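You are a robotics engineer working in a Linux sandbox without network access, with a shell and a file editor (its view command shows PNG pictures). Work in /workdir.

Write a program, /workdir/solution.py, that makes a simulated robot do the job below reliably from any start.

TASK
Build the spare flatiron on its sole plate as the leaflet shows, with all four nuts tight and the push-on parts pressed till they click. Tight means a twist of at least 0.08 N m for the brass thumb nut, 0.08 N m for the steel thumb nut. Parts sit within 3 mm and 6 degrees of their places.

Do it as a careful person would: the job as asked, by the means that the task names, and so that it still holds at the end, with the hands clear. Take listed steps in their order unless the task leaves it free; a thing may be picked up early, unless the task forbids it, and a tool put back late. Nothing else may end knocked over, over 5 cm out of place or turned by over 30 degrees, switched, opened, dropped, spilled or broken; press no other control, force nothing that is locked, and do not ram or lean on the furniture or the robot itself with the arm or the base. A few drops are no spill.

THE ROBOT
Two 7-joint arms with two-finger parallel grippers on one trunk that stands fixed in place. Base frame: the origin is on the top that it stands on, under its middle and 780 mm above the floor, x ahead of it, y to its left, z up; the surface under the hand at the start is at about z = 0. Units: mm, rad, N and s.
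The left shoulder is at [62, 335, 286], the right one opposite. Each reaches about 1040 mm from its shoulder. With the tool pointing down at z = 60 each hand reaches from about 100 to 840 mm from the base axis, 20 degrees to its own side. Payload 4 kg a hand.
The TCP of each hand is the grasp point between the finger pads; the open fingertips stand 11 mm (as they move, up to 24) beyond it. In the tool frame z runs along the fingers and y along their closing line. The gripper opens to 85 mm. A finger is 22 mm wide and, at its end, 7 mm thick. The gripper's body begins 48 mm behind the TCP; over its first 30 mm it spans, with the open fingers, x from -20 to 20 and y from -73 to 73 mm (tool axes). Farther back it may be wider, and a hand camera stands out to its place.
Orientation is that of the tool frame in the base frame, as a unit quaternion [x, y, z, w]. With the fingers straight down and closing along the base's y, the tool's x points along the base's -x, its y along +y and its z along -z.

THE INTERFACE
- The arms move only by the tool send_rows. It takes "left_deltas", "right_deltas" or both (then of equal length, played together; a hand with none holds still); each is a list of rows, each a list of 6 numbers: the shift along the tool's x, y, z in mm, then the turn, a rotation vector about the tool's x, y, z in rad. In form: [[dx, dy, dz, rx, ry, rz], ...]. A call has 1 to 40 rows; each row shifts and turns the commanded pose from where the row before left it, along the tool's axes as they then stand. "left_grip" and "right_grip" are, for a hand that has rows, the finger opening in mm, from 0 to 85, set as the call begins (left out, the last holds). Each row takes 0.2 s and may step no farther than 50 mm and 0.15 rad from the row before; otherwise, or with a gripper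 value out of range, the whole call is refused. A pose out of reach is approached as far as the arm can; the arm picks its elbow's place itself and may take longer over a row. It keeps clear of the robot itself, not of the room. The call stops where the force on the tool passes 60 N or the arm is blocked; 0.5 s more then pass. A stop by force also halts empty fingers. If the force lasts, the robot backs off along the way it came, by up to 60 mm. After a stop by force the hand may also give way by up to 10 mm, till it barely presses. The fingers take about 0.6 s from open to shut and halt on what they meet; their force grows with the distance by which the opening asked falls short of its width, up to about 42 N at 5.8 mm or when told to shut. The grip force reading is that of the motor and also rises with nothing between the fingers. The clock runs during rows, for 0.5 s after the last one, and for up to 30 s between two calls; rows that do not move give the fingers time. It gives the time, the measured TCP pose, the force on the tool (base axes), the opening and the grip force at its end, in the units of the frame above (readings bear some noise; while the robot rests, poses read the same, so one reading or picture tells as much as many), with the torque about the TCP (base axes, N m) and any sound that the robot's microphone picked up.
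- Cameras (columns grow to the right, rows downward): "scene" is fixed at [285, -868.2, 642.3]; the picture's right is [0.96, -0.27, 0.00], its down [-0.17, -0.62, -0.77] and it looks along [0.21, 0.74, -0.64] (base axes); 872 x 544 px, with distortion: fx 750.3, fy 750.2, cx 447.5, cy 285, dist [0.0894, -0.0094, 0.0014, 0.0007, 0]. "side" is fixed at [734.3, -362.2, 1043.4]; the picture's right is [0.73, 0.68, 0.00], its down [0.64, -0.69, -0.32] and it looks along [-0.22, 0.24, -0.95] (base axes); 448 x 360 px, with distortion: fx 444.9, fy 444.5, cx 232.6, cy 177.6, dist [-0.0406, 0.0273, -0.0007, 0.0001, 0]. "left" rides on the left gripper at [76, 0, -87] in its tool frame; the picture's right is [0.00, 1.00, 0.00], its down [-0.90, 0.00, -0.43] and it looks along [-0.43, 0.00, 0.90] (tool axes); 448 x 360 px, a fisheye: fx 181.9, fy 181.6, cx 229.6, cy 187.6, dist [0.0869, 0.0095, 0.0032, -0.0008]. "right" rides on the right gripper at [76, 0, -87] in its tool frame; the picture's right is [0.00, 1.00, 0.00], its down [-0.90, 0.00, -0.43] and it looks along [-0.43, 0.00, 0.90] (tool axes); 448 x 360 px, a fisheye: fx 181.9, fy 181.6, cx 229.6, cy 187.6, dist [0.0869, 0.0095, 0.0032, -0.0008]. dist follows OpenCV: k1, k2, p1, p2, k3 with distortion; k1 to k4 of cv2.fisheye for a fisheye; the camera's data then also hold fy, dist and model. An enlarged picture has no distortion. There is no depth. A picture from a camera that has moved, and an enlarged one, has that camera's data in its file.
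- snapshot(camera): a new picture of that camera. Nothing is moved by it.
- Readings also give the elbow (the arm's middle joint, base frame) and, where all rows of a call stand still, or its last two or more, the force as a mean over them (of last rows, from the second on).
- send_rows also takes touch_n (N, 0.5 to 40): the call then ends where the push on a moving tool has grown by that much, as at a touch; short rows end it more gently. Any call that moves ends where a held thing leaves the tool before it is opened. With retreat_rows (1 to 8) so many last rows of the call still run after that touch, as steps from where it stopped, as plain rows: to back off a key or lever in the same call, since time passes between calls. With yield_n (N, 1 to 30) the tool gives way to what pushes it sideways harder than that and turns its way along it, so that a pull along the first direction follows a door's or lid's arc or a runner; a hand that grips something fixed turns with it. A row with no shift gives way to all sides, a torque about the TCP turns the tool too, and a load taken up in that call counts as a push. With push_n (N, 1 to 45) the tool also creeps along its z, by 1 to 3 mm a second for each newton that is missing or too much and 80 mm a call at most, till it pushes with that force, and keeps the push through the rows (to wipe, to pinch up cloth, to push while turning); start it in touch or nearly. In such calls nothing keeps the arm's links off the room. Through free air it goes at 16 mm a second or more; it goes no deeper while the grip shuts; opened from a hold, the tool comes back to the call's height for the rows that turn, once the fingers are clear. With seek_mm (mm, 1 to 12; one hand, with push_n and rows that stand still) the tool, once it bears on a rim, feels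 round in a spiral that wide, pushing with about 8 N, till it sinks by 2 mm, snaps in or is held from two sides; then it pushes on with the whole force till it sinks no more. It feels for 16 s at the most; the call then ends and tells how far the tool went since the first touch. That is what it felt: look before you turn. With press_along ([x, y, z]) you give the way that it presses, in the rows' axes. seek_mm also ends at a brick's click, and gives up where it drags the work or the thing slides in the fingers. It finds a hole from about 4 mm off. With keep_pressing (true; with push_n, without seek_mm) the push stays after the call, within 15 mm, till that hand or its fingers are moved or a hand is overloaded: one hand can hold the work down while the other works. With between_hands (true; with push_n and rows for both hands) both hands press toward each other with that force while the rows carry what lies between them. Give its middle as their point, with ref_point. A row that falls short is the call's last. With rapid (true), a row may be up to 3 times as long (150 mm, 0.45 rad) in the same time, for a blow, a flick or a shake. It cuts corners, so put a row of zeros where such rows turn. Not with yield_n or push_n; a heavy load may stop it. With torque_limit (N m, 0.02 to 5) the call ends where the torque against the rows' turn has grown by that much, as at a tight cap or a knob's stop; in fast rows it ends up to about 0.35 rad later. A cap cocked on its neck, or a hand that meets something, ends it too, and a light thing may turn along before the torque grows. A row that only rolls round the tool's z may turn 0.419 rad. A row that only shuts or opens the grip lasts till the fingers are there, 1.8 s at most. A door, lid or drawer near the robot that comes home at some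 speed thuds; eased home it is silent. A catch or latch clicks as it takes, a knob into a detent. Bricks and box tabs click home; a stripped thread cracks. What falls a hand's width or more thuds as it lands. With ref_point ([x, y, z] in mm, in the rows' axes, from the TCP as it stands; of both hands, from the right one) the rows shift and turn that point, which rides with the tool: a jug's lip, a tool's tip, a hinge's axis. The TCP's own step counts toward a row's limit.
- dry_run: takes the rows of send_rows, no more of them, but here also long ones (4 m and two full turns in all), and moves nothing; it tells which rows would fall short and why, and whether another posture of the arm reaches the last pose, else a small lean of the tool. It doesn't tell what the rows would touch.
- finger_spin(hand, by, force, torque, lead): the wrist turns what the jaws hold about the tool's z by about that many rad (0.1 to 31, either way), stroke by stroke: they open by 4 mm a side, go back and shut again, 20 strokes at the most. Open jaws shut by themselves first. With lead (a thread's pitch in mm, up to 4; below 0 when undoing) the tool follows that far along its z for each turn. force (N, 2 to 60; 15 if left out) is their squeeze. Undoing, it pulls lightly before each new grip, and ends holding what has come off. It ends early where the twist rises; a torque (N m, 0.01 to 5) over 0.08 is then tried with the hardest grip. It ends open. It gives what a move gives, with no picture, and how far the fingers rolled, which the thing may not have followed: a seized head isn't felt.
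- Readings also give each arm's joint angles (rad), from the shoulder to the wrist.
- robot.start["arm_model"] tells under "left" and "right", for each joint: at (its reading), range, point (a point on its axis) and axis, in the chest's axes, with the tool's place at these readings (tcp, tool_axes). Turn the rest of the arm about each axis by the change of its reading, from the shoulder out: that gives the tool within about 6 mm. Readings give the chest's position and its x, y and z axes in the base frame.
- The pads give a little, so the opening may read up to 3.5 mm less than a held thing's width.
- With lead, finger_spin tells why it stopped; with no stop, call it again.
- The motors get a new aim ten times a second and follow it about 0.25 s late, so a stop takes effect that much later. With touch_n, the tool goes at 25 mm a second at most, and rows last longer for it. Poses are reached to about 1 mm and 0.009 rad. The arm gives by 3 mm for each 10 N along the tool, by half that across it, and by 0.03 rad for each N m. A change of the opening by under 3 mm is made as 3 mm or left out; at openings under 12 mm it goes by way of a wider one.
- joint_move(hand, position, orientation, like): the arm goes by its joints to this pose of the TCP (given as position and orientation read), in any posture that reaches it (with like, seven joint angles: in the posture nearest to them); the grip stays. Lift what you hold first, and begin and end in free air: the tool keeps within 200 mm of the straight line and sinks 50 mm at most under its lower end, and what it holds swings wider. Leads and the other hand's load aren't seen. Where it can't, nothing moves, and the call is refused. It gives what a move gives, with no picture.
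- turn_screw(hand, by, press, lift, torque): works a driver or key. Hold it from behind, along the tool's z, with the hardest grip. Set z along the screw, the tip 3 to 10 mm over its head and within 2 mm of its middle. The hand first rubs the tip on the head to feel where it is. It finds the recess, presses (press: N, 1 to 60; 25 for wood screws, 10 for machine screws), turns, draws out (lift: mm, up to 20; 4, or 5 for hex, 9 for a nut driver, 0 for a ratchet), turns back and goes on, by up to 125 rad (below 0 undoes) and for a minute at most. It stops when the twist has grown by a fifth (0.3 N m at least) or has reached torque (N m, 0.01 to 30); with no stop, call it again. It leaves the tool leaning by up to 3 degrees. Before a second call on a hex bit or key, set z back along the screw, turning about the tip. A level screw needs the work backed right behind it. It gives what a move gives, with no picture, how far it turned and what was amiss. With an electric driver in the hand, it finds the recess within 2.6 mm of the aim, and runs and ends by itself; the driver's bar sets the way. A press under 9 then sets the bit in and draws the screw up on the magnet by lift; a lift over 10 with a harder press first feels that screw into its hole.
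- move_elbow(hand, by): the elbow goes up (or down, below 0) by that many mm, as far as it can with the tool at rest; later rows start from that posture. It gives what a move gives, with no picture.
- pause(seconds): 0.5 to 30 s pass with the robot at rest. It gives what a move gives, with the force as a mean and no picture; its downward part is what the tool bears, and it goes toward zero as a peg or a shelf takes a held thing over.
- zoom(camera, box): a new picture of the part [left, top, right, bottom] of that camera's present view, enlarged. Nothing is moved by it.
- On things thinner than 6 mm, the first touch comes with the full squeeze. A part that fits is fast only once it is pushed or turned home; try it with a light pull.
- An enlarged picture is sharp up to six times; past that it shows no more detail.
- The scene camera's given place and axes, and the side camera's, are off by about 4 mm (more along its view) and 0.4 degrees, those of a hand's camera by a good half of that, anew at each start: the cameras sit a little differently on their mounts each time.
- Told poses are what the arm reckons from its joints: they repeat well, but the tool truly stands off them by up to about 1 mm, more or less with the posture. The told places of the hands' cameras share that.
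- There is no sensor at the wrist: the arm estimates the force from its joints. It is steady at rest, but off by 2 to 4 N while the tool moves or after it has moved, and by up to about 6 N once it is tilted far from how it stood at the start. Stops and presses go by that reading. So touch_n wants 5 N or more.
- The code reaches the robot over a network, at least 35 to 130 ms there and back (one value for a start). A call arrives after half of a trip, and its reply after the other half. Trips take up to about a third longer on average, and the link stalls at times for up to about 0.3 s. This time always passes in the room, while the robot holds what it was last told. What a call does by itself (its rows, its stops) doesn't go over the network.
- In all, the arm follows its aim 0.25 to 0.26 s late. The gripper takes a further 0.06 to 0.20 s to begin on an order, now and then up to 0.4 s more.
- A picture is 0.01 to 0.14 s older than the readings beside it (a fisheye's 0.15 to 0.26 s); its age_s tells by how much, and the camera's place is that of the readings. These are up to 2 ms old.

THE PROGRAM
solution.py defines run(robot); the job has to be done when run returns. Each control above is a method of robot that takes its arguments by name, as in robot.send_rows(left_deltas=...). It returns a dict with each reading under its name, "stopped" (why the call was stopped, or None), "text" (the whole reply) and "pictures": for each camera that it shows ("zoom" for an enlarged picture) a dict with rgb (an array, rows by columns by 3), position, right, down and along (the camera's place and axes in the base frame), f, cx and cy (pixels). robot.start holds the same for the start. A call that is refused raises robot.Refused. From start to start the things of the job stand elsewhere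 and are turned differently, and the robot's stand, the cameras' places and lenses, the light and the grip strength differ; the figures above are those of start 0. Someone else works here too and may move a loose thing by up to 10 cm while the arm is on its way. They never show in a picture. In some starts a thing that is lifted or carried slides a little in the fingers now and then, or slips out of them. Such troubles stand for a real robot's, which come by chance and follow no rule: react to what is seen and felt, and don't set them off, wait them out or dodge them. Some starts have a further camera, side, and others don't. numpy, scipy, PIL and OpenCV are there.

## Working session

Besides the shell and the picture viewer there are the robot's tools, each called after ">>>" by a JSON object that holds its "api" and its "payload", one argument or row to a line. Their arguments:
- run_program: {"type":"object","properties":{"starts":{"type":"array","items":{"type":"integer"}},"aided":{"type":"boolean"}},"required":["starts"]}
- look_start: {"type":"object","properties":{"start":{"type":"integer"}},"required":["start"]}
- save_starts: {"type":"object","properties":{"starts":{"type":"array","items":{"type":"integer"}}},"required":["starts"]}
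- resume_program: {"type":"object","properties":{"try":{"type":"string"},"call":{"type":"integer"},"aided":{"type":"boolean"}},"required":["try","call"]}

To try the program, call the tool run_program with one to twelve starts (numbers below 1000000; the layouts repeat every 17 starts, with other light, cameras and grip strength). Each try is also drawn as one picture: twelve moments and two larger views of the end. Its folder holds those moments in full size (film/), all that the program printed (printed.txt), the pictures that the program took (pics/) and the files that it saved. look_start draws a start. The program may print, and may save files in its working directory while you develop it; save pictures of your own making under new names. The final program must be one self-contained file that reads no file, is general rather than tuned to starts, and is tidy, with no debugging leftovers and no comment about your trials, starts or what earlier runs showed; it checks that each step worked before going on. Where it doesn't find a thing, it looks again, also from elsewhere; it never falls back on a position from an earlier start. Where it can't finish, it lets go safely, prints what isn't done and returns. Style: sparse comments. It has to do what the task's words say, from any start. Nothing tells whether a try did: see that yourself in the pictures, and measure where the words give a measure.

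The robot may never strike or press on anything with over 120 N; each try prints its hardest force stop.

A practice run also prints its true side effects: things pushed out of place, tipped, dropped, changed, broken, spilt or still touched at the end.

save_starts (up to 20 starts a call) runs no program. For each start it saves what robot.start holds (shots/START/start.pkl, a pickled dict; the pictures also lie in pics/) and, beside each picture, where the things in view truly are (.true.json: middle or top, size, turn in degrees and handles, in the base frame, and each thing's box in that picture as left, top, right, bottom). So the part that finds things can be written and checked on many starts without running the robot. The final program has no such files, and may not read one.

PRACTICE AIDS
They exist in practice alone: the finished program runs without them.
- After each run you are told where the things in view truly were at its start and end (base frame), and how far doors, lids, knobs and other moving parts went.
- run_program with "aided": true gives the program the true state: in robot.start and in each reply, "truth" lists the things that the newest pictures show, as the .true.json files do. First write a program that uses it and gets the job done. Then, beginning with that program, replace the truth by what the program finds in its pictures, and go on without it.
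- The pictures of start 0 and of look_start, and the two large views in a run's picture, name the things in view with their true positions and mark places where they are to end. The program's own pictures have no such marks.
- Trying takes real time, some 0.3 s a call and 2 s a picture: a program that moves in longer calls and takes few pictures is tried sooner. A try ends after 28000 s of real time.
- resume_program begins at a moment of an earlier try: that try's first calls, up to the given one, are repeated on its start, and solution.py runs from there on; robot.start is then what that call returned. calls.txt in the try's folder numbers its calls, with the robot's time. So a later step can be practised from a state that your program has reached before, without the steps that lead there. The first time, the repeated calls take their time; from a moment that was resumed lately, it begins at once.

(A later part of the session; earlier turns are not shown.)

View /workdir/runs/022_start6/film.png

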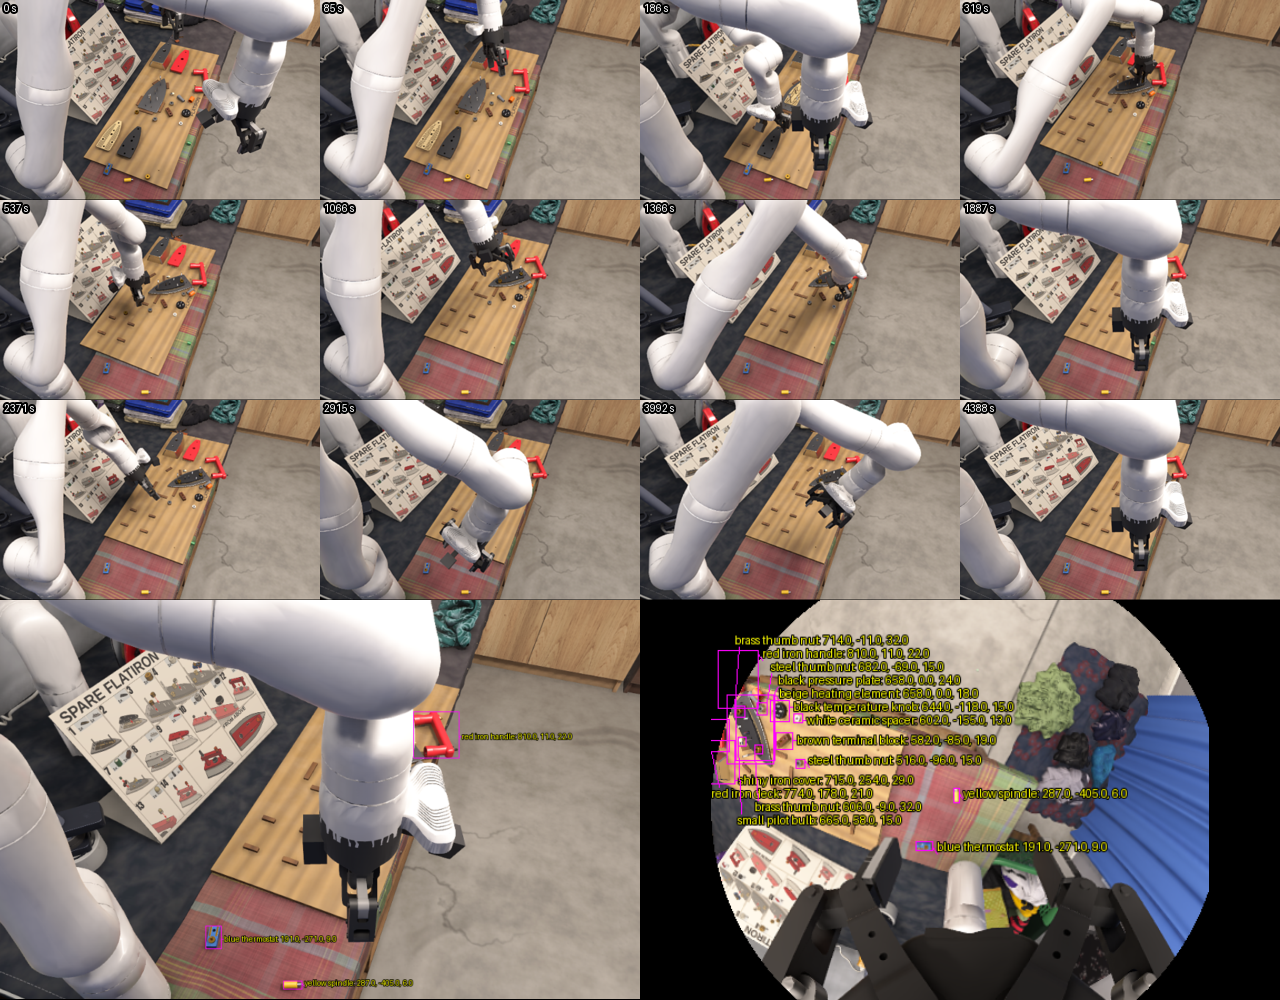

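```bash
cd /workdir && sed -n '170,205p' runs/022_start6/trace.txt | cut -c1-330; grep "sight" runs/022_start6/log.txt | head -4
```

```text
170 238.9 real 1377 cpu 139 zoom {'camera': 'left', 'box': [180, 112, 275, 206]} -> None None None None None None {}
171 238.9 real 1432 cpu 160 dry_run {'left_deltas': '14 rows'} -> None None None None None None {'left hand would fall short': 'row 10, 11, 12, 13, 14 (row 10: joint 5, 7 at its end (1 is at the shoulder); short by 3.0 mm and 0.297 rad; another posture of the arm reaches the last pose)'}
172 238.9 real 1433 cpu 160 dry_run {'left_deltas': '2 rows'} -> None None None None None None {'every row is in reach': ''}
173 271.0 real 1434 cpu 160 send_rows {'left_deltas': '2 rows'} -> None [383.7, -27.1, 170.0] [-0.3, 0.9, 0.1] 85.0 [0.761, 0.426, 0.295, 2.005, 2.124, -0.721, -0.236] [191.0, 212.8, 668.0] {}
174 279.2 real 1442 cpu 160 joint_move {'hand': 'left', 'position': [359.866, 460.088, 330.7], 'orientation': [0.9800665778412416, 0.19866933079506124, 0.0, 0.0], 'like': [-0.40910782894825803, 0.046571875344418825, 7.554295717459951e-16, 1.735264409956218, -3.596703451967116e-17, 1.3597563682891562, 0.008907828950925317]} -> No
175 279.2 real 1443 cpu 160 dry_run {'left_deltas': '5 rows'} -> None None None None None None {'every row is in reach': ''}
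176 281.5 real 1445 cpu 160 send_rows {'left_deltas': '5 rows'} -> None [359.6, 459.8, 330.7] [-0.1, -0.3, 0.2] 85.0 [-0.421, 0.047, -0.007, 1.735, 0.0, 1.361, 0.016] [75.9, 343.1, 705.9] {}
177 281.5 real 1445 cpu 160 dry_run {'right_deltas': '10 rows'} -> None None None None None None {'every row is in reach': ''}
178 286.1 real 1450 cpu 160 send_rows {'right_deltas': '13 rows', 'right_grip': 26.0} -> None [314.6, -100.8, 75.2] [0.8, 1.7, -0.4] 25.9 [0.972, 0.482, 0.323, 2.175, -0.298, 0.527, -0.162] [176.1, -170.1, 658.1] {}
179 286.1 real 1451 cpu 160 zoom {'camera': 'right', 'box': [208, 109, 252, 153]} -> None None None None None None {}
180 288.6 real 1453 cpu 160 send_rows {'right_deltas': '5 rows'} -> None [367.2, -86.8, 64.9] [-0.1, 1.5, -1.1] 25.9 [0.885, 0.576, 0.307, 2.025, -0.302, 0.586, -0.112] [210.1, -155.1, 638.1] {}
181 288.6 real 1454 cpu 160 zoom {'camera': 'right', 'box': [209, 175, 251, 217]} -> None None None None None None {}
182 292.3 real 1459 cpu 161 send_rows {'right_deltas': '2 rows', 'right_grip': 26.0} -> None [367.6, -86.9, 60.2] [1.3, 1.6, -2.8] 25.9 [0.881, 0.586, 0.3, 2.026, -0.307, 0.574, -0.106] [213.3, -153.0, 634.8] {}
183 294.4 real 1461 cpu 161 send_rows {'right_deltas': '6 rows', 'touch_n': 8} -> None [367.7, -86.7, 35.1] [0.1, 1.0, -1.5] 25.9 [0.853, 0.642, 0.265, 2.042, -0.335, 0.501, -0.084] [231.1, -143.1, 621.9] {}
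184 295.8 real 1465 cpu 161 send_rows {'right_deltas': '1 rows', 'right_grip': 0.0} -> None [367.7, -86.8, 35.4] [0.2, 1.1, -1.4] 14.7 [0.853, 0.642, 0.265, 2.042, -0.335, 0.501, -0.084] [231.1, -143.1, 621.9] {}
185 295.8 real 1469 cpu 161 dry_run {'right_deltas': '8 rows'} -> None None None None None None {'every row is in reach': ''}
186 299.8 real 1477 cpu 161 send_rows {'right_deltas': '13 rows'} -> None [428.5, -85.1, 75.1] [1.3, 0.3, -1.4] 14.7 [0.759, 0.625, 0.257, 1.845, -0.229, 0.702, 0.148] [243.0, -164.0, 625.8] {}
187 299.8 real 1478 cpu 161 zoom {'camera': 'right', 'box': [159, 137, 200, 178]} -> None None None None None None {}
188 302.5 real 1493 cpu 161 send_rows {'right_deltas': '7 rows'} -> None [424.9, -4.8, 75.2] [1.7, -7.0, 1.2] 14.7 [0.901, 0.705, 0.265, 1.67, -0.223, 0.806, -0.024] [235.0, -118.8, 605.1] {}
189 302.5 real 1498 cpu 161 zoom {'camera': 'right', 'box': [250, 180, 288, 218]} -> None None None None None None {}
190 305.3 real 1516 cpu 161 send_rows {'right_deltas': '5 rows'} -> None [437.0, -21.1, 72.6] [-4.4, 9.8, 0.7] 14.7 [0.817, 0.696, 0.227, 1.695, -0.239, 0.771, 0.07] [249.9, -136.1, 608.2] {}
191 307.0 real 1528 cpu 161 send_rows {'right_deltas': '5 rows'} -> None [437.0, -21.1, 72.6] [-4.5, 9.7, 0.7] 14.7 [0.817, 0.696, 0.227, 1.695, -0.239, 0.771, 0.07] [249.9, -136.1, 608.2] {}
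192 308.4 real 1538 cpu 161 send_rows {'right_deltas': '2 rows', 'touch_n': 20} -> None [438.4, -23.8, 85.5] [0.4, 5.6, -3.2] 14.7 [0.817, 0.672, 0.234, 1.689, -0.229, 0.799, 0.063] [243.9, -142.1, 613.9] {}
193 308.4 real 1541 cpu 161 dry_run {'right_deltas': '10 rows'} -> None None None None None None {'every row is in reach': ''}
194 312.2 real 1568 cpu 161 send_rows {'right_deltas': '13 rows'} -> None [610.8, -21.9, 57.0] [0.2, -0.6, -2.4] 14.7 [0.511, 0.997, -0.003, 1.063, 0.014, 1.079, 1.042] [371.0, -162.0, 514.1] {}
195 312.2 real 1570 cpu 161 zoom {'camera': 'right', 'box': [206, 192, 255, 241]} -> None None None None None None {}
196 313.6 real 1576 cpu 162 send_rows {'right_deltas': '1 rows'} -> None [610.5, -20.3, 54.4] [2.6, -4.8, 5.7] 14.7 [0.511, 1.005, -0.007, 1.052, 0.014, 1.087, 1.045] [373.1, -161.0, 511.0] {}
197 315.4 real 1586 cpu 162 send_rows {'right_deltas': '5 rows'} -> None [610.5, -20.1, 54.4] [3.6, -4.0, 5.2] 14.7 [0.511, 1.004, -0.007, 1.056, 0.014, 1.084, 1.045] [371.9, -161.0, 512.2] {}
198 316.8 real 1594 cpu 162 send_rows {'right_deltas': '2 rows', 'touch_n': 20} -> None [608.5, -18.1, 63.8] [2.4, -0.4, -5.1] 14.7 [0.513, 0.991, -0.01, 1.049, 0.016, 1.105, 1.045] [369.9, -162.2, 516.0] {}
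199 316.8 real 1596 cpu 162 dry_run {'right_deltas': '5 rows'} -> None None None None None None {'every row is in reach': ''}
200 319.5 real 1610 cpu 162 send_rows {'right_deltas': '8 rows'} -> None [607.7, -16.9, 55.7] [2.2, -2.2, -1.2] 14.7 [0.511, 0.997, -0.016, 1.072, 0.016, 1.07, 1.044] [370.9, -162.0, 515.0] {}
201 319.5 real 1613 cpu 162 zoom {'camera': 'right', 'box': [206, 192, 255, 242]} -> None None None None None None {}
202 321.3 real 1621 cpu 162 send_rows {'right_deltas': '1 rows'} -> None [608.4, -16.7, 54.4] [1.0, -3.6, 5.9] 14.7 [0.504, 1.0, -0.021, 1.066, 0.01, 1.072, 1.049] [373.2, -164.2, 512.9] {}
203 322.8 real 1629 cpu 162 send_rows {'right_deltas': '8 rows', 'touch_n': 6} -> stopped in row 3 (right hand): the force on the tool changed by as much as was asked; the commanded pose now lies on the row's line, as far along as the tool got [608.0, -16.7, 54.3] [2.1, -1.5, -0.1] 14.7 [0.503, 1.0, -0.024, 1.066, 0.012, 1.072, 
204 324.4 real 1638 cpu 162 send_rows {'right_deltas': '8 rows', 'touch_n': 9} -> stopped in row 4 (right hand): the force on the tool changed by as much as was asked; the commanded pose now lies on the row's line, as far along as the tool got [608.0, -16.6, 54.3] [1.6, -1.4, -0.1] 14.7 [0.501, 1.0, -0.026, 1.066, 0.014, 1.072, 
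205 326.1 real 1644 cpu 162 send_rows {'right_deltas': '2 rows', 'right_grip': 26.0} -> None [607.3, -15.4, 54.2] [0.9, 2.1, -3.2] 25.9 [0.504, 1.0, -0.026, 1.066, 0.012, 1.072, 1.047] [373.1, -164.1, 512.8] {}
[108 152s] sight [array([-64.,  64., -45.]), array([-64., -64., -45.])] [1. 1.] 40.86 18
[139 195s] sight [array([-64.,  64., -20.]), array([-64., -64., -45.])] [0.97 1.  ] 43.98 18
[184 296s] sight [array([  0., -38.,   0.]), array([-38.,  38.,   0.])] [1. 1.] 33.07 16
[273 544s] sight [array([-0., 38., -0.]), array([-38., -38.,   0.])] [1. 1.] 33.09 13
```

```bash
cd /workdir && for s in 5 10 14; do echo "######## $s"; grep  "TROUBLE\|pins \[\|reply\|survey\|strokes\|nut  *[0-9]" runs/022_start$s/log.txt | grep -v "views #" | head -22 | cut -c1-200; done
```

```text
######## 5
[92 123s] survey [502.63 -48.95   8.38] 45.05 0.6 0.58 [1.05 1.03 1.06]
[115 161s] pins [-0.4  -0.13 -0.3 ] [ 0.   -0.   -0.07] 0.86 4
[146 215s] pins [-0.02  0.26  0.36] [0. 0. 0.] 0.83 4
[166 241s]   end brass nut 0.89 0.01
[166 241s]   end brass nut 0.95 0.0
[193 308s]   end brass nut 0.9 0.01
[193 308s]   end brass nut 0.94 0.0
[206 356s] pins [-1.35 -0.95  0.33] [-0.  0. -0.] 0.8 2
[212 365s] TROUBLE left brass nut there is no room to turn the nut
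[235 404s]   end brass nut 0.95 0.0
[235 404s]   end brass nut 0.89 0.01
[248 435s] pins [ 0.05  0.14 -0.01] [ 0. -0.  0.] 0.91 2
[260 452s] pins [ 0.24  0.06 -0.03] [ 0. -0.  0.] 0.91 2
[266 460s] TROUBLE left brass nut it does not go over its pins
[293 522s]   end brass nut 0.95 0.0
[293 522s]   end brass nut 0.89 0.0
[306 551s] pins [0. 0. 0.] [0. 0. 0.] 0.0 2
[306 551s] TROUBLE left brass nut its pins are not where they were
[336 602s]   end brass nut 0.89 0.0
[336 602s]   end brass nut 0.95 0.0
[349 630s] pins [ 0.29 -0.07 -0.13] [ 0. -0.  0.] 0.67 2
[360 644s] pins [ 0.07  0.04 -0.06] [ 0. -0.  0.] 0.69 2
######## 10
[92 128s] survey [502.46 -49.2    8.65] 45.05 0.8 0.77 [1.08 1.09 1.12]
[115 160s] pins [ 0.54  0.04 -0.1 ] [ 0.   -0.    0.17] 0.83 4
[146 201s] pins [ 0.14 -0.01 -0.65] [0.   0.   0.08] 0.74 4
[169 238s]   end brass nut 0.95 0.0
[169 238s]   end brass nut 0.89 0.01
[184 294s] pins [-1.76 -0.27  0.76] [ 0.  0. -0.] 0.81 2
[190 303s] TROUBLE left brass nut there is no room to turn the nut
[210 335s]   end brass nut 0.9 0.0
[210 335s]   end brass nut 0.95 0.0
[210 335s] TROUBLE left brass nut there is no room to turn the nut
[230 401s]   end brass nut 0.89 0.0
[230 401s]   end brass nut 0.9 0.01
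[243 448s] pins [-0.09  0.11  0.01] [-0.  0. -0.] 0.97 2
[254 462s] pins [ 0.05 -0.09 -0.  ] [-0.  0. -0.] 0.98 2
[260 470s] TROUBLE left brass nut it does not go over its pins
[287 512s]   end brass nut 0.95 0.0
[287 512s]   end brass nut 0.89 0.0
[300 549s] pins [-0.31  0.49  0.02] [0. 0. 0.] 0.98 2
[311 563s] pins [ 0.13 -0.28 -0.01] [-0.  0. -0.] 0.98 2
[317 572s] TROUBLE left brass nut it does not go over its pins
[344 621s]   end brass nut 0.89 0.0
[344 621s]   end brass nut 0.95 0.0
######## 14
[92 136s] survey [501.88 -49.53   8.46] 45.09 0.74 0.72 [0.92 0.93 0.97]
[115 168s] pins [ 1.15 -0.33  0.6 ] [ 0.   -0.   -0.02] 0.88 4
[146 208s] pins [0.11 0.05 0.38] [-0.    0.    0.08] 0.86 4
[174 254s]   end brass nut 0.95 0.0
[174 254s]   end brass nut 0.89 0.0
[186 303s] TROUBLE left brass nut the hand fell short
[214 370s]   end brass nut 0.95 0.0
[214 370s]   end brass nut 0.89 0.02
[219 385s] TROUBLE left brass nut the part is not where it was
[242 441s]   end brass nut 0.89 0.02
[242 441s]   end brass nut 0.94 0.0
[255 475s] pins [ 0.75 -0.34 -0.15] [-0. -0.  0.] 0.12 2
[255 475s] TROUBLE left brass nut its pins are not where they were
[283 547s]   end brass nut 0.95 0.03
[283 547s]   end brass nut 0.9 0.0
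[296 587s] pins [ 0.52 -0.38 -0.3 ] [-0. -0.  0.] 0.13 2
[296 587s] TROUBLE left brass nut its pins are not where they were
[446 852s] survey [494.14 -41.83   7.3 ] 45.16 0.16 0.09 [0.9  0.89 0.91]
[455 895s]   end brass nut 0.95 0.04
[455 895s]   end brass nut 0.89 0.01
[473 950s] pins [ 0.62 -0.47 -0.19] [-0. -0.  0.] 0.12 2
[473 950s] TROUBLE left brass nut its pins are not where they were
```

```bash
cd /workdir && grep -v "views #\|  end \|  held\|sight\|nut truth" runs/022_start1/log.txt | awk '/===== block/{f=1} f' | head -64 | cut -c1-230
```

```text
[567 1271s] ===== block real 3850 cpu 274
[573 1281s] close 2  terminal_block:79/t0 | leads cpu 290
[581 1326s] measure terminal block [-0.58  0.13 -0.45] [ 0.   -0.    0.44] [np.float64(0.8)] 0.0
[581 1326s] plan True right w 42 tool [-0. -0. -1.] tips 2.5 merit 7.13 lean 0.01 goal [ 0.71  0.7   0.    0.    0.   -1.  ]
[584 1333s] grip 41.9 37.7 [0.  1.2 1.3] [ 0.68  0.04 -0.93]
[589 1340s] pins [ 0.41 -0.21  0.9 ] [-0.   -0.    0.18] 0.82 2
[593 1348s] touch [-0.12 -0.15 -0.04] [-0.7 -1.  -0.9]
[600 1356s] inspect [0.59 0.6  0.52] [ 1.11 -1.13 -0.09] 0.82
[600 1356s] ===== fuse real 4034 cpu 292
[612 1389s] close 2  fuse:80/t0 | leads bulb:56 cpu 297
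[626 1435s] measure fuse [0.12 0.26 0.93] [-0. -0.  0.] [np.float64(0.73)] 0.0
[626 1435s] plan True left w 12 tool [ 0. -0. -1.] tips 1.0 merit 6.45 lean 0.01 goal [-0.5  -0.86 -0.    0.    0.   -1.  ]
[629 1442s] grip 11.5 38.2 [-0.3  2.   2.1] [-0.34  0.41 -0.29]
[634 1450s] pins [-0.08  0.42 -0.59] [-0.  0.  0.] 0.83 2
[638 1456s] touch [ 0.25 -0.29  6.23] [-0.8  0.4  2.8]
[639 1457s] touch [ 0.15 -0.79  5.73] [-1.   0.8  2.5]
[640 1459s]   press 8 [ 0.1 -1.8  2.7] [-0.25  0.28 -2.64] [-0.2  0.2  0. ] 11.5
[641 1460s]   press 16 [-1.9  0.8 11.2] [-0.65  0.52 -7.03] [-0.2  0.2  0.1] 11.5
[642 1463s]   press 24 [-3.1  1.1 19.5] [ -1.53   1.35 -14.07] [-0.3  0.  -1.3] 11.5
[649 1472s] pins [ 0.41 -1.58 -0.73] [-0.  0. -0.] 0.27 2
[649 1472s] TROUBLE fuse its pins are not where they were
[657 1484s] put down [ 0.86 -0.37 17.2 ] [-1.2  2.4  2.1]
[671 1504s] review 2  | leads cpu 301
[680 1518s] close 2  | leads steel:55 steel:50 bulb:49 cpu 308
[794 1677s] survey [502.96 -48.92   8.58] 45.06 0.8 0.61 [0.83 0.82 0.83]
[794 1677s] review 30  deck:84/t0 handle:77/t91 cover:75/t0 lamp_cap:80/t90 knob:75/t0 cord_sleeve:69/t96 steel_nut:67/t0 steel_nut:61/t0 bulb:62/t0!T88 | leads cpu 381
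[805 1723s] review 2  | leads fuse:52 fuse:51 cpu 385
[814 1745s] close 2  fuse:54/t0!FAR19 | leads steel:53 sleeve:50 steel:50 bulb:51 bulb:47 cpu 393
[823 1767s] close 2  steel_nut:57/t77!FAR156 fuse:55/t0!FAR11 | leads sleeve:53 steel:53 bulb:48 cpu 400
[831 1792s] measure fuse [ 1.13 -0.08 -0.46] [ 0. -0.  0.] [np.float64(0.49)] 0.0
[831 1792s] plan True right w 12 tool [ 0. -0. -1.] tips 1.0 merit 6.05 lean 0.01 goal [ 0.5   0.86  0.    0.    0.   -1.  ]
[834 1798s] grip 22.7 2.2 [ 1.4 -1.3 11.7] [ 0.07  2.23 -4.17]
[836 1801s] TROUBLE fuse the fingers did not close on the part
[847 1818s] review 2  fuse:66/t3 | leads cpu 408
[856 1928s] close 2  fuse:73/t0 | leads bulb:68 steel:53 steel:48 cpu 445
[864 1964s] measure fuse [-0.01  0.05  0.74] [0.74 0.09 0.  ] [np.float64(0.89)] 0.53
[864 1964s] plan True right w 12 tool [-0.    0.01 -1.  ] tips 1.0 merit 6.45 lean 0.01 goal [ 0.5   0.86  0.    0.    0.   -1.  ]
[867 1971s] grip 11.5 37.7 [-0.8  0.3  0.4] [0.23 0.15 0.42]
[872 1979s] pins [ 0.52  0.58 -0.15] [-0. -0. -0.] 0.08 2
[872 1979s] TROUBLE fuse its pins are not where they were
[880 1992s] put down [ 0.33  0.54 17.73] [-2.   0.1 -1.9]
[895 2014s] review 2  | leads fuse:52 cpu 449
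[1059 2337s] survey [502.89 -49.16   8.76] 45.03 0.74 0.55 [1.01 0.98 0.98]
[1059 2337s] review 36  deck:83/t0 handle:75/t91 cover:70/t0 knob:79/t180 lamp_cap:79/t90 steel_nut:74/t0 steel_nut:73/t0 cord_sleeve:72/t96 bulb:63/t0!T88 | leads cpu 518
[1240 2689s] survey [502.7  -49.18   8.57] 45.04 0.7 0.52 [0.96 0.94 0.94]
[1240 2689s] review 36  deck:81/t0 handle:77/t91 cover:67/t0 knob:78/t0 lamp_cap:78/t90 steel_nut:72/t0 steel_nut:71/t0 cord_sleeve:63/t96 bulb:62/t0!T88 | leads cpu 598
[1254 2739s] review 2  | leads fuse:49 cpu 600
[1263 2757s] close 2  | leads cpu 608
[1433 3042s] survey [502.83 -49.12   8.73] 45.01 0.73 0.55 [1.01 0.98 0.98]
[1433 3042s] review 36  deck:83/t0 handle:79/t91 cover:72/t0 knob:81/t180 lamp_cap:79/t90 steel_nut:74/t0 steel_nut:72/t0 cord_sleeve:67/t96 bulb:66/t90 | leads cpu 678
[1608 3374s] survey [502.78 -49.09   8.63] 45.02 0.75 0.47 [0.96 0.94 0.94]
[1608 3374s] review 36  deck:84/t0 handle:75/t91 cover:71/t0 knob:78/t0 lamp_cap:78/t90 steel_nut:71/t0 cord_sleeve:71/t96 steel_nut:70/t0 bulb:62/t0!T88 | leads cpu 752
[1608 3374s] FAILED fuse Traceback (most recent call last):
  File "solution.py", line 2345, in run
    try: B.build(name)
         ~~~~~~~^^^^^^
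  File "solution.py", line 2199, in build
    body = self.find(step.kind, near)
  File "solution.py", line 1745, in find
    raise Hopeless(f'no {kind.name} is to be seen')
<run_path>.Hopeless: no fuse is to be seen

[1613 3412s] ===== cover real 7347 cpu 753
[1624 3424s] measure cover [-0.97 -0.56 -1.09] [ 0.   -0.   -0.08] [np.float64(0.7)] 0.0
```

```bash
cd /workdir && grep  "TROUBLE\|=====\|reply\|touch\|strokes\|] nut \|press\|top \|REFUSED" runs/022_start7/log.txt | grep -v "views #\|pressure" | cut -c1-150 | sed 's/  */ /g'
```

```text
[18 12s] ===== element real 21 cpu 2
[117 160s] touch [ 1.07 -0.33 0.07] [ 0. -0.9 0.3]
[126 167s] ===== plate real 1330 cpu 150
[148 199s] touch [-0.14 -0.11 -0.39] [-1.2 1.1 3.4]
[157 207s] ===== left brass nut real 1414 cpu 153
[188 296s] touch [-0.1 0.26 5.75] [-1.3 0.1 0.9]
[190 298s] strokes right -217.14 2.09
[253 473s] nut 1.08 False
[293 550s] nut -0.04 True
[293 550s] ===== right brass nut real 2346 cpu 172
[322 647s] touch [-0.04 0.2 5.85] [-0.7 1.1 1.4]
[324 650s] strokes right -291.43 2.09
[385 817s] nut -0.15 False
[407 857s] nut 0.31 True
[407 857s] ===== spacer real 3131 cpu 194
[433 926s] touch [-0.25 -0.47 6.57] [-2.1 3. -0.4]
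[434 928s] touch [-0.56 0.36 1.07] [-1.1 1.9 1.1]
[441 936s] ===== thermostat real 3279 cpu 216
[470 1029s] touch [ 0.03 -0.05 -0.21] [-1.5 2.4 0.6]
[477 1037s] ===== spindle real 3452 cpu 235
[507 1129s] touch [-0.46 0.08 0.47] [ 0.3 -0.8 3.3]
[508 1131s] press 8 [-0.2 -0.4 4.7] [-0.31 -0.21 -2.64] [ 0.2 0. -0.2] 11.8
[509 1133s] press 16 [-0.5 0.7 9.2] [-0.76 -0.55 -6.37] [ 0.5 -0.4 -0.5] 11.8
[510 1135s] reply send_rows {'right_deltas': '8 rows'} | | heard: snap
[510 1135s] press 24 [-0.2 -1.1 20.3] [ -1.75 -1.09 -14.37] [ 0. -0.9 -1.8] 11.8
[519 1149s] ===== block real 3651 cpu 251
[581 1335s] touch [-0.1 0.37 0.11] [-0.8 1.6 0.8]
[588 1343s] ===== fuse real 3977 cpu 273
[814 1822s] touch [0.24 0.24 5.77] [-1.1 2.2 -0.8]
[815 1824s] touch [0.39 0.37 5.17] [-0.7 1.8 -0.5]
[816 1825s] press 8 [-0.4 -0.8 3.3] [-0.3 -0.21 -2.64] [-0.2 -0.4 -0.5] 11.5
[817 1827s] press 16 [-1.9 -2. 12.3] [-0.83 -0.64 -6.83] [-0.3 -0.3 -0.5] 11.5
[818 1829s] press 24 [-3. -2.4 21.5] [ -1.76 -1.36 -12.85] [-0.4 -0.2 -2. ] 11.5
[830 1844s] top [0.67 0.9 0.26]
[831 1846s] press 12 [0.2 1.4 7.2] [-0.46 -0.32 -3.96] [-0.5 -0.5 -0.2] 0.0
[832 1848s] press 22 [-1.4 0.2 15.5] [-0.99 -0.54 -8.84] [-0.3 -0.4 -0.3] 0.0
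[833 1850s] reply send_rows {'right_deltas': '8 rows'} | | heard: snap
[833 1850s] press 32 [-1. -1.7 26.7] [ -2.08 -1.15 -16.84] [-0.6 -0.2 -3.5] 0.0
[840 1858s] ===== cover real 4859 cpu 388
[868 1987s] touch [ 1.24 -0.35 -1.37] [ 0.4 -0.2 1.3]
[877 1994s] ===== deck real 5259 cpu 417
[899 2025s] touch [ 0.25 -0.71 -0.47] [0.3 0.2 1.5]
[908 2032s] ===== front steel nut real 5334 cpu 420
[942 2091s] touch [ 0.26 -0.32 5.47] [-1.2 0.9 1.7]
[944 2093s] strokes right -245.71 2.79
[1011 2285s] nut 0.54 False
[1043 2349s] nut 0.81 True
[1043 2349s] ===== rear steel nut real 6116 cpu 427
[1094 2486s] touch [ 0.28 -0.04 5.27] [-1.8 1.2 0.8]
[1096 2488s] strokes right -245.71 2.79
[1148 2631s] nut -0.12 False
[1173 2677s] nut -0.47 True
[1173 2677s] ===== knob real 6857 cpu 445
[1199 2726s] touch [-0.11 0.49 0.97] [-2. 2.7 1.8]
[1200 2728s] press 8 [-0.5 -0.1 4.4] [-0.3 -0.22 -2.64] [ 0. -0.1 -0.2] 35.1
[1201 2730s] press 16 [-1.1 0. 9.6] [-0.79 -0.55 -6.47] [ 0.4 -0.4 -0.4] 35.1
[1202 2732s] press 24 [-3.7 -1.7 23.5] [ -1.82 -1.2 -14.39] [ 1. -0.3 -1. ] 35.1
[1215 2749s] top [ 0.41 -0.27 -0.23]
[1216 2750s] press 12 [ 0.1 -0.8 5.8] [-0.45 -0.33 -3.96] [ 0.5 0.5 -0.3] 0.0
[1217 2752s] press 22 [-0.4 -0.9 14.3] [-1.04 -0.86 -9.31] [ 1.1 0.2 -0.5] 0.0
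[1218 2755s] press 32 [-1.3 -1.8 25.3] [ -1.99 -1.63 -17.31] [ 1.4 -0.1 -0.8] 0.0
[1219 2757s] reply send_rows {'right_deltas': '8 rows'} | | heard: snap
[1219 2757s] press 40 [-3.3 -4.9 36.9] [ -3.05 -2.51 -25.31] [ 1.4 -0.7 -2. ] 0.0
[1226 2765s] ===== handle real 7054 cpu 452
[1306 2926s] touch [-0.25 0.21 2.61] [-1.3 1.8 1.9]
[1307 2927s] press 8 [-0.7 -0.6 3.3] [-0.3 -0.22 -2.64] [ 0. 0. -0.1] 24.8
[1308 2929s] press 16 [-0.7 0.3 10.2] [-0.86 -0.64 -6.83] [ 0. -0.2 -0.3] 24.8
[1309 2931s] reply send_rows {'right_deltas': '8 rows'} | | heard: snap
[1309 2931s] press 24 [-5.2 -1.5 22.9] [ -1.8 -1.23 -14.42] [-0.3 -0.5 -1.4] 24.8
[1319 2940s] ===== bulb real 7362 cpu 475
[1338 2972s] TROUBLE bulb the fingers did not close on the part
[1375 3032s] TROUBLE bulb the fingers did not close on the part
[1590 3443s] touch [0.43 0.38 1.56] [-0.6 0.4 3.1]
[1591 3445s] press 8 [-0.8 -0.1 4.8] [-0.3 0.22 -2.64] [ 0. 0. -0.2] 11.8
[1592 3446s] press 16 [-0.2 -0.1 10.1] [-0.81 0.52 -6.34] [-0.2 0.1 -0.4] 11.8
[1593 3449s] press 24 [-2.1 -1.6 22.8] [ -1.69 1.14 -13.98] [-0.4 0.2 -1.4] 11.8
[1609 3474s] top [ 0.87 -0.5 -0.44]
[1610 3476s] press 12 [0.5 0.3 4.5] [-0.45 0.32 -3.96] [-0.4 0.4 -0.2] 0.0
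[1611 3478s] press 22 [-1.1 1.2 12. ] [-1.06 0.82 -9.74] [ 0.1 0.1 -0.5] 0.0
[1612 3480s] press 32 [-2.2 1. 23.5] [ -2.11 1.6 -17.74] [-0.2 0.4 -0.9] 0.0
[1613 3483s] reply send_rows {'left_deltas': '8 rows'} | | heard: snap
[1613 3483s] press 40 [-3.3 2.8 32.5] [ -3.29 2.36 -25.74] [-0.5 0.2 -1.8] 0.0
[1620 3491s] ===== sleeve real 8149 cpu 517
[1678 3586s] touch [0.06 0.33 1.11] [ 1.6 -0.6 4.2]
[1679 3588s] press 8 [ 0.1 -0.8 5.1] [-0.31 -0.2 -2.64] [-0.1 -0.1 -0.3] 15.2
[1680 3590s] press 16 [-0.5 -0.6 10.7] [-0.72 -0.57 -6.24] [-0.4 -0.6 -0.5] 15.2
[1681 3592s] reply send_rows {'right_deltas': '7 rows'} | | heard: snap
[1681 3592s] press 24 [ 4.8 -0.8 22.5] [ -1.62 -1.19 -13.37] [-0.3 -0.4 -1.9] 15.2
[1693 3610s] ===== cap real 8334 cpu 525
[1725 3667s] touch [0.33 0.53 0.14] [ 2. -0.7 7.8]
[1726 3669s] press 8 [ 0.8 -0.2 3.1] [-0.3 -0.21 -2.64] [-0.2 0.1 -0.3] 19.2
[1727 3670s] reply send_rows {'right_deltas': '5 rows'} | | heard: snap
[1727 3670s] press 16 [0.6 1.9 8.7] [-0.69 -0.58 -6.9 ] [-0.5 0.1 -1.3] 19.2
[1740 3688s] ===== end real 8455 cpu 529
```

```bash
cd /workdir && sed -n '176,192p' runs/022_start14/trace.txt | cut -c1-260; grep "sight" runs/022_start14/log.txt | head -3; for s in 5 10 7; do echo s$s; awk 'NR%400==0{print $1,$2,$4,$6}' runs/022_start$s/trace.txt | tr '\n' ';'; echo; done; free -m; nproc
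```

```text
176 287.8 real 1470 cpu 167 send_rows {'right_deltas': '11 rows', 'right_grip': 26.0} -> None [487.9, -241.2, 65.2] [1.7, 0.0, 0.3] 26.3 [0.012, 0.653, -0.274, 1.862, 0.265, 0.66, -0.969] [313.9, -332.0, 621.1] {}
177 287.8 real 1471 cpu 168 zoom {'camera': 'right', 'box': [211, 111, 254, 154]} -> None None None None None None {}
178 290.0 real 1473 cpu 168 send_rows {'right_deltas': '5 rows'} -> None [535.3, -269.5, 55.0] [0.9, -0.4, 1.1] 26.3 [-0.042, 0.737, -0.262, 1.716, 0.271, 0.726, -0.885] [341.1, -347.0, 599.1] {}
179 290.0 real 1474 cpu 168 zoom {'camera': 'right', 'box': [210, 177, 251, 218]} -> None None None None None None {}
180 292.1 real 1476 cpu 168 send_rows {'right_deltas': '2 rows', 'right_grip': 26.0} -> None [534.7, -269.3, 49.8] [0.6, -1.4, 1.2] 26.3 [-0.038, 0.745, -0.258, 1.719, 0.274, 0.714, -0.887] [343.9, -347.1, 596.0] {}
181 293.9 real 1478 cpu 168 send_rows {'right_deltas': '5 rows', 'touch_n': 8} -> None [535.3, -269.3, 25.2] [2.4, -0.2, 0.7] 26.3 [-0.045, 0.792, -0.262, 1.731, 0.302, 0.656, -0.904] [357.9, -349.2, 582.0] {}
182 295.3 real 1480 cpu 168 send_rows {'right_deltas': '1 rows', 'right_grip': 0.0} -> None [535.3, -269.0, 25.6] [3.0, -0.1, 1.0] 15.8 [-0.045, 0.792, -0.262, 1.731, 0.3, 0.656, -0.904] [357.9, -349.2, 582.0] {}
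183 295.3 real 1481 cpu 168 dry_run {'right_deltas': '14 rows'} -> None None None None None None {'every row is in reach': ''}
184 300.3 real 1489 cpu 168 send_rows {'right_deltas': '19 rows'} -> None [429.3, -86.2, 75.6] [0.6, -0.3, 1.0] 15.8 [0.222, 0.698, -0.543, 1.819, 0.497, 0.768, -0.499] [322.9, -277.1, 610.0] {}
185 300.3 real 1490 cpu 168 zoom {'camera': 'right', 'box': [160, 136, 201, 177]} -> None None None None None None {}
186 303.0 real 1504 cpu 168 send_rows {'right_deltas': '7 rows'} -> None [425.7, -6.2, 75.7] [0.9, -10.0, 2.9] 15.8 [0.403, 0.777, -0.534, 1.644, 0.496, 0.874, -0.62] [331.9, -220.9, 587.9] {}
187 304.8 real 1517 cpu 168 send_rows {'right_deltas': '5 rows'} -> None [425.7, -6.3, 75.6] [1.0, -10.1, 2.7] 15.8 [0.403, 0.777, -0.534, 1.644, 0.496, 0.874, -0.62] [331.9, -220.9, 587.9] {}
188 306.2 real 1527 cpu 168 send_rows {'right_deltas': '2 rows', 'touch_n': 20} -> None [424.5, -1.8, 89.6] [1.1, -3.9, -1.6] 15.8 [0.396, 0.756, -0.552, 1.632, 0.478, 0.901, -0.604] [327.1, -224.9, 594.1] {}
189 306.2 real 1530 cpu 168 dry_run {'right_deltas': '10 rows'} -> None None None None None None {'every row is in reach': ''}
190 311.2 real 1545 cpu 168 send_rows {'right_deltas': '19 rows'} -> None [607.3, -13.6, 55.5] [1.1, -0.7, 0.8] 15.8 [0.23, 1.121, -0.747, 1.049, 0.717, 1.203, 0.653] [428.8, -250.9, 472.9] {}
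191 311.2 real 1546 cpu 168 zoom {'camera': 'right', 'box': [207, 192, 256, 241]} -> None None None None None None {}
192 312.9 real 1549 cpu 168 send_rows {'right_deltas': '1 rows'} -> None [608.2, -16.1, 47.6] [1.3, 0.0, 0.8] 15.8 [0.218, 1.134, -0.75, 1.051, 0.716, 1.19, 0.67] [432.0, -255.1, 468.0] {}
[108 159s] sight [array([-64.,  64.,   0.]), array([-64., -64.,   0.])] [1. 1.] 52.62 18
[139 198s] sight [array([-64.,  64.,   0.]), array([-64., -64.,   0.])] [1. 1.] 52.46 18
[182 295s] sight [array([ -0., -38.,  -0.]), array([-38.,  38.,  -0.])] [1. 1.] 32.62 16
s5
400 736.8 2280 280;800 1855.8 4443 568;1200 2694.4 6097 892;1600 3506.1 7372 1189;2000 4387.9 8574 1407;2400 5219.2 9866 1789;2800 6087.5 11077 2042;3200 6850.0 12206 2310;3600 7632.9 13370 2614;4000 8342.0 14342 2774;4400 9125.8 15515 3073;4800 9834.0 16550 3347;5200 10708.6 17798 3710;
s10
400 745.4 2463 299;800 1883.3 4549 658;1200 2851.1 6451 1075;1600 3649.8 7549 1294;2000 4556.0 8906 1660;2400 5417.8 10111 1908;2800 6237.5 11394 2239;3200 6996.2 12379 2387;3600 7840.7 13631 2734;4000 8622.9 14648 2914;
s7
400 850.7 3121 194;800 1800.2 4700 386;1200 2727.8 6942 451;1600 3463.6 8076 516;
               total        used        free      shared  buff/cache   available
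Mem:            3984         302        3741          13         130        3682
Swap:              0           0           0
2
```

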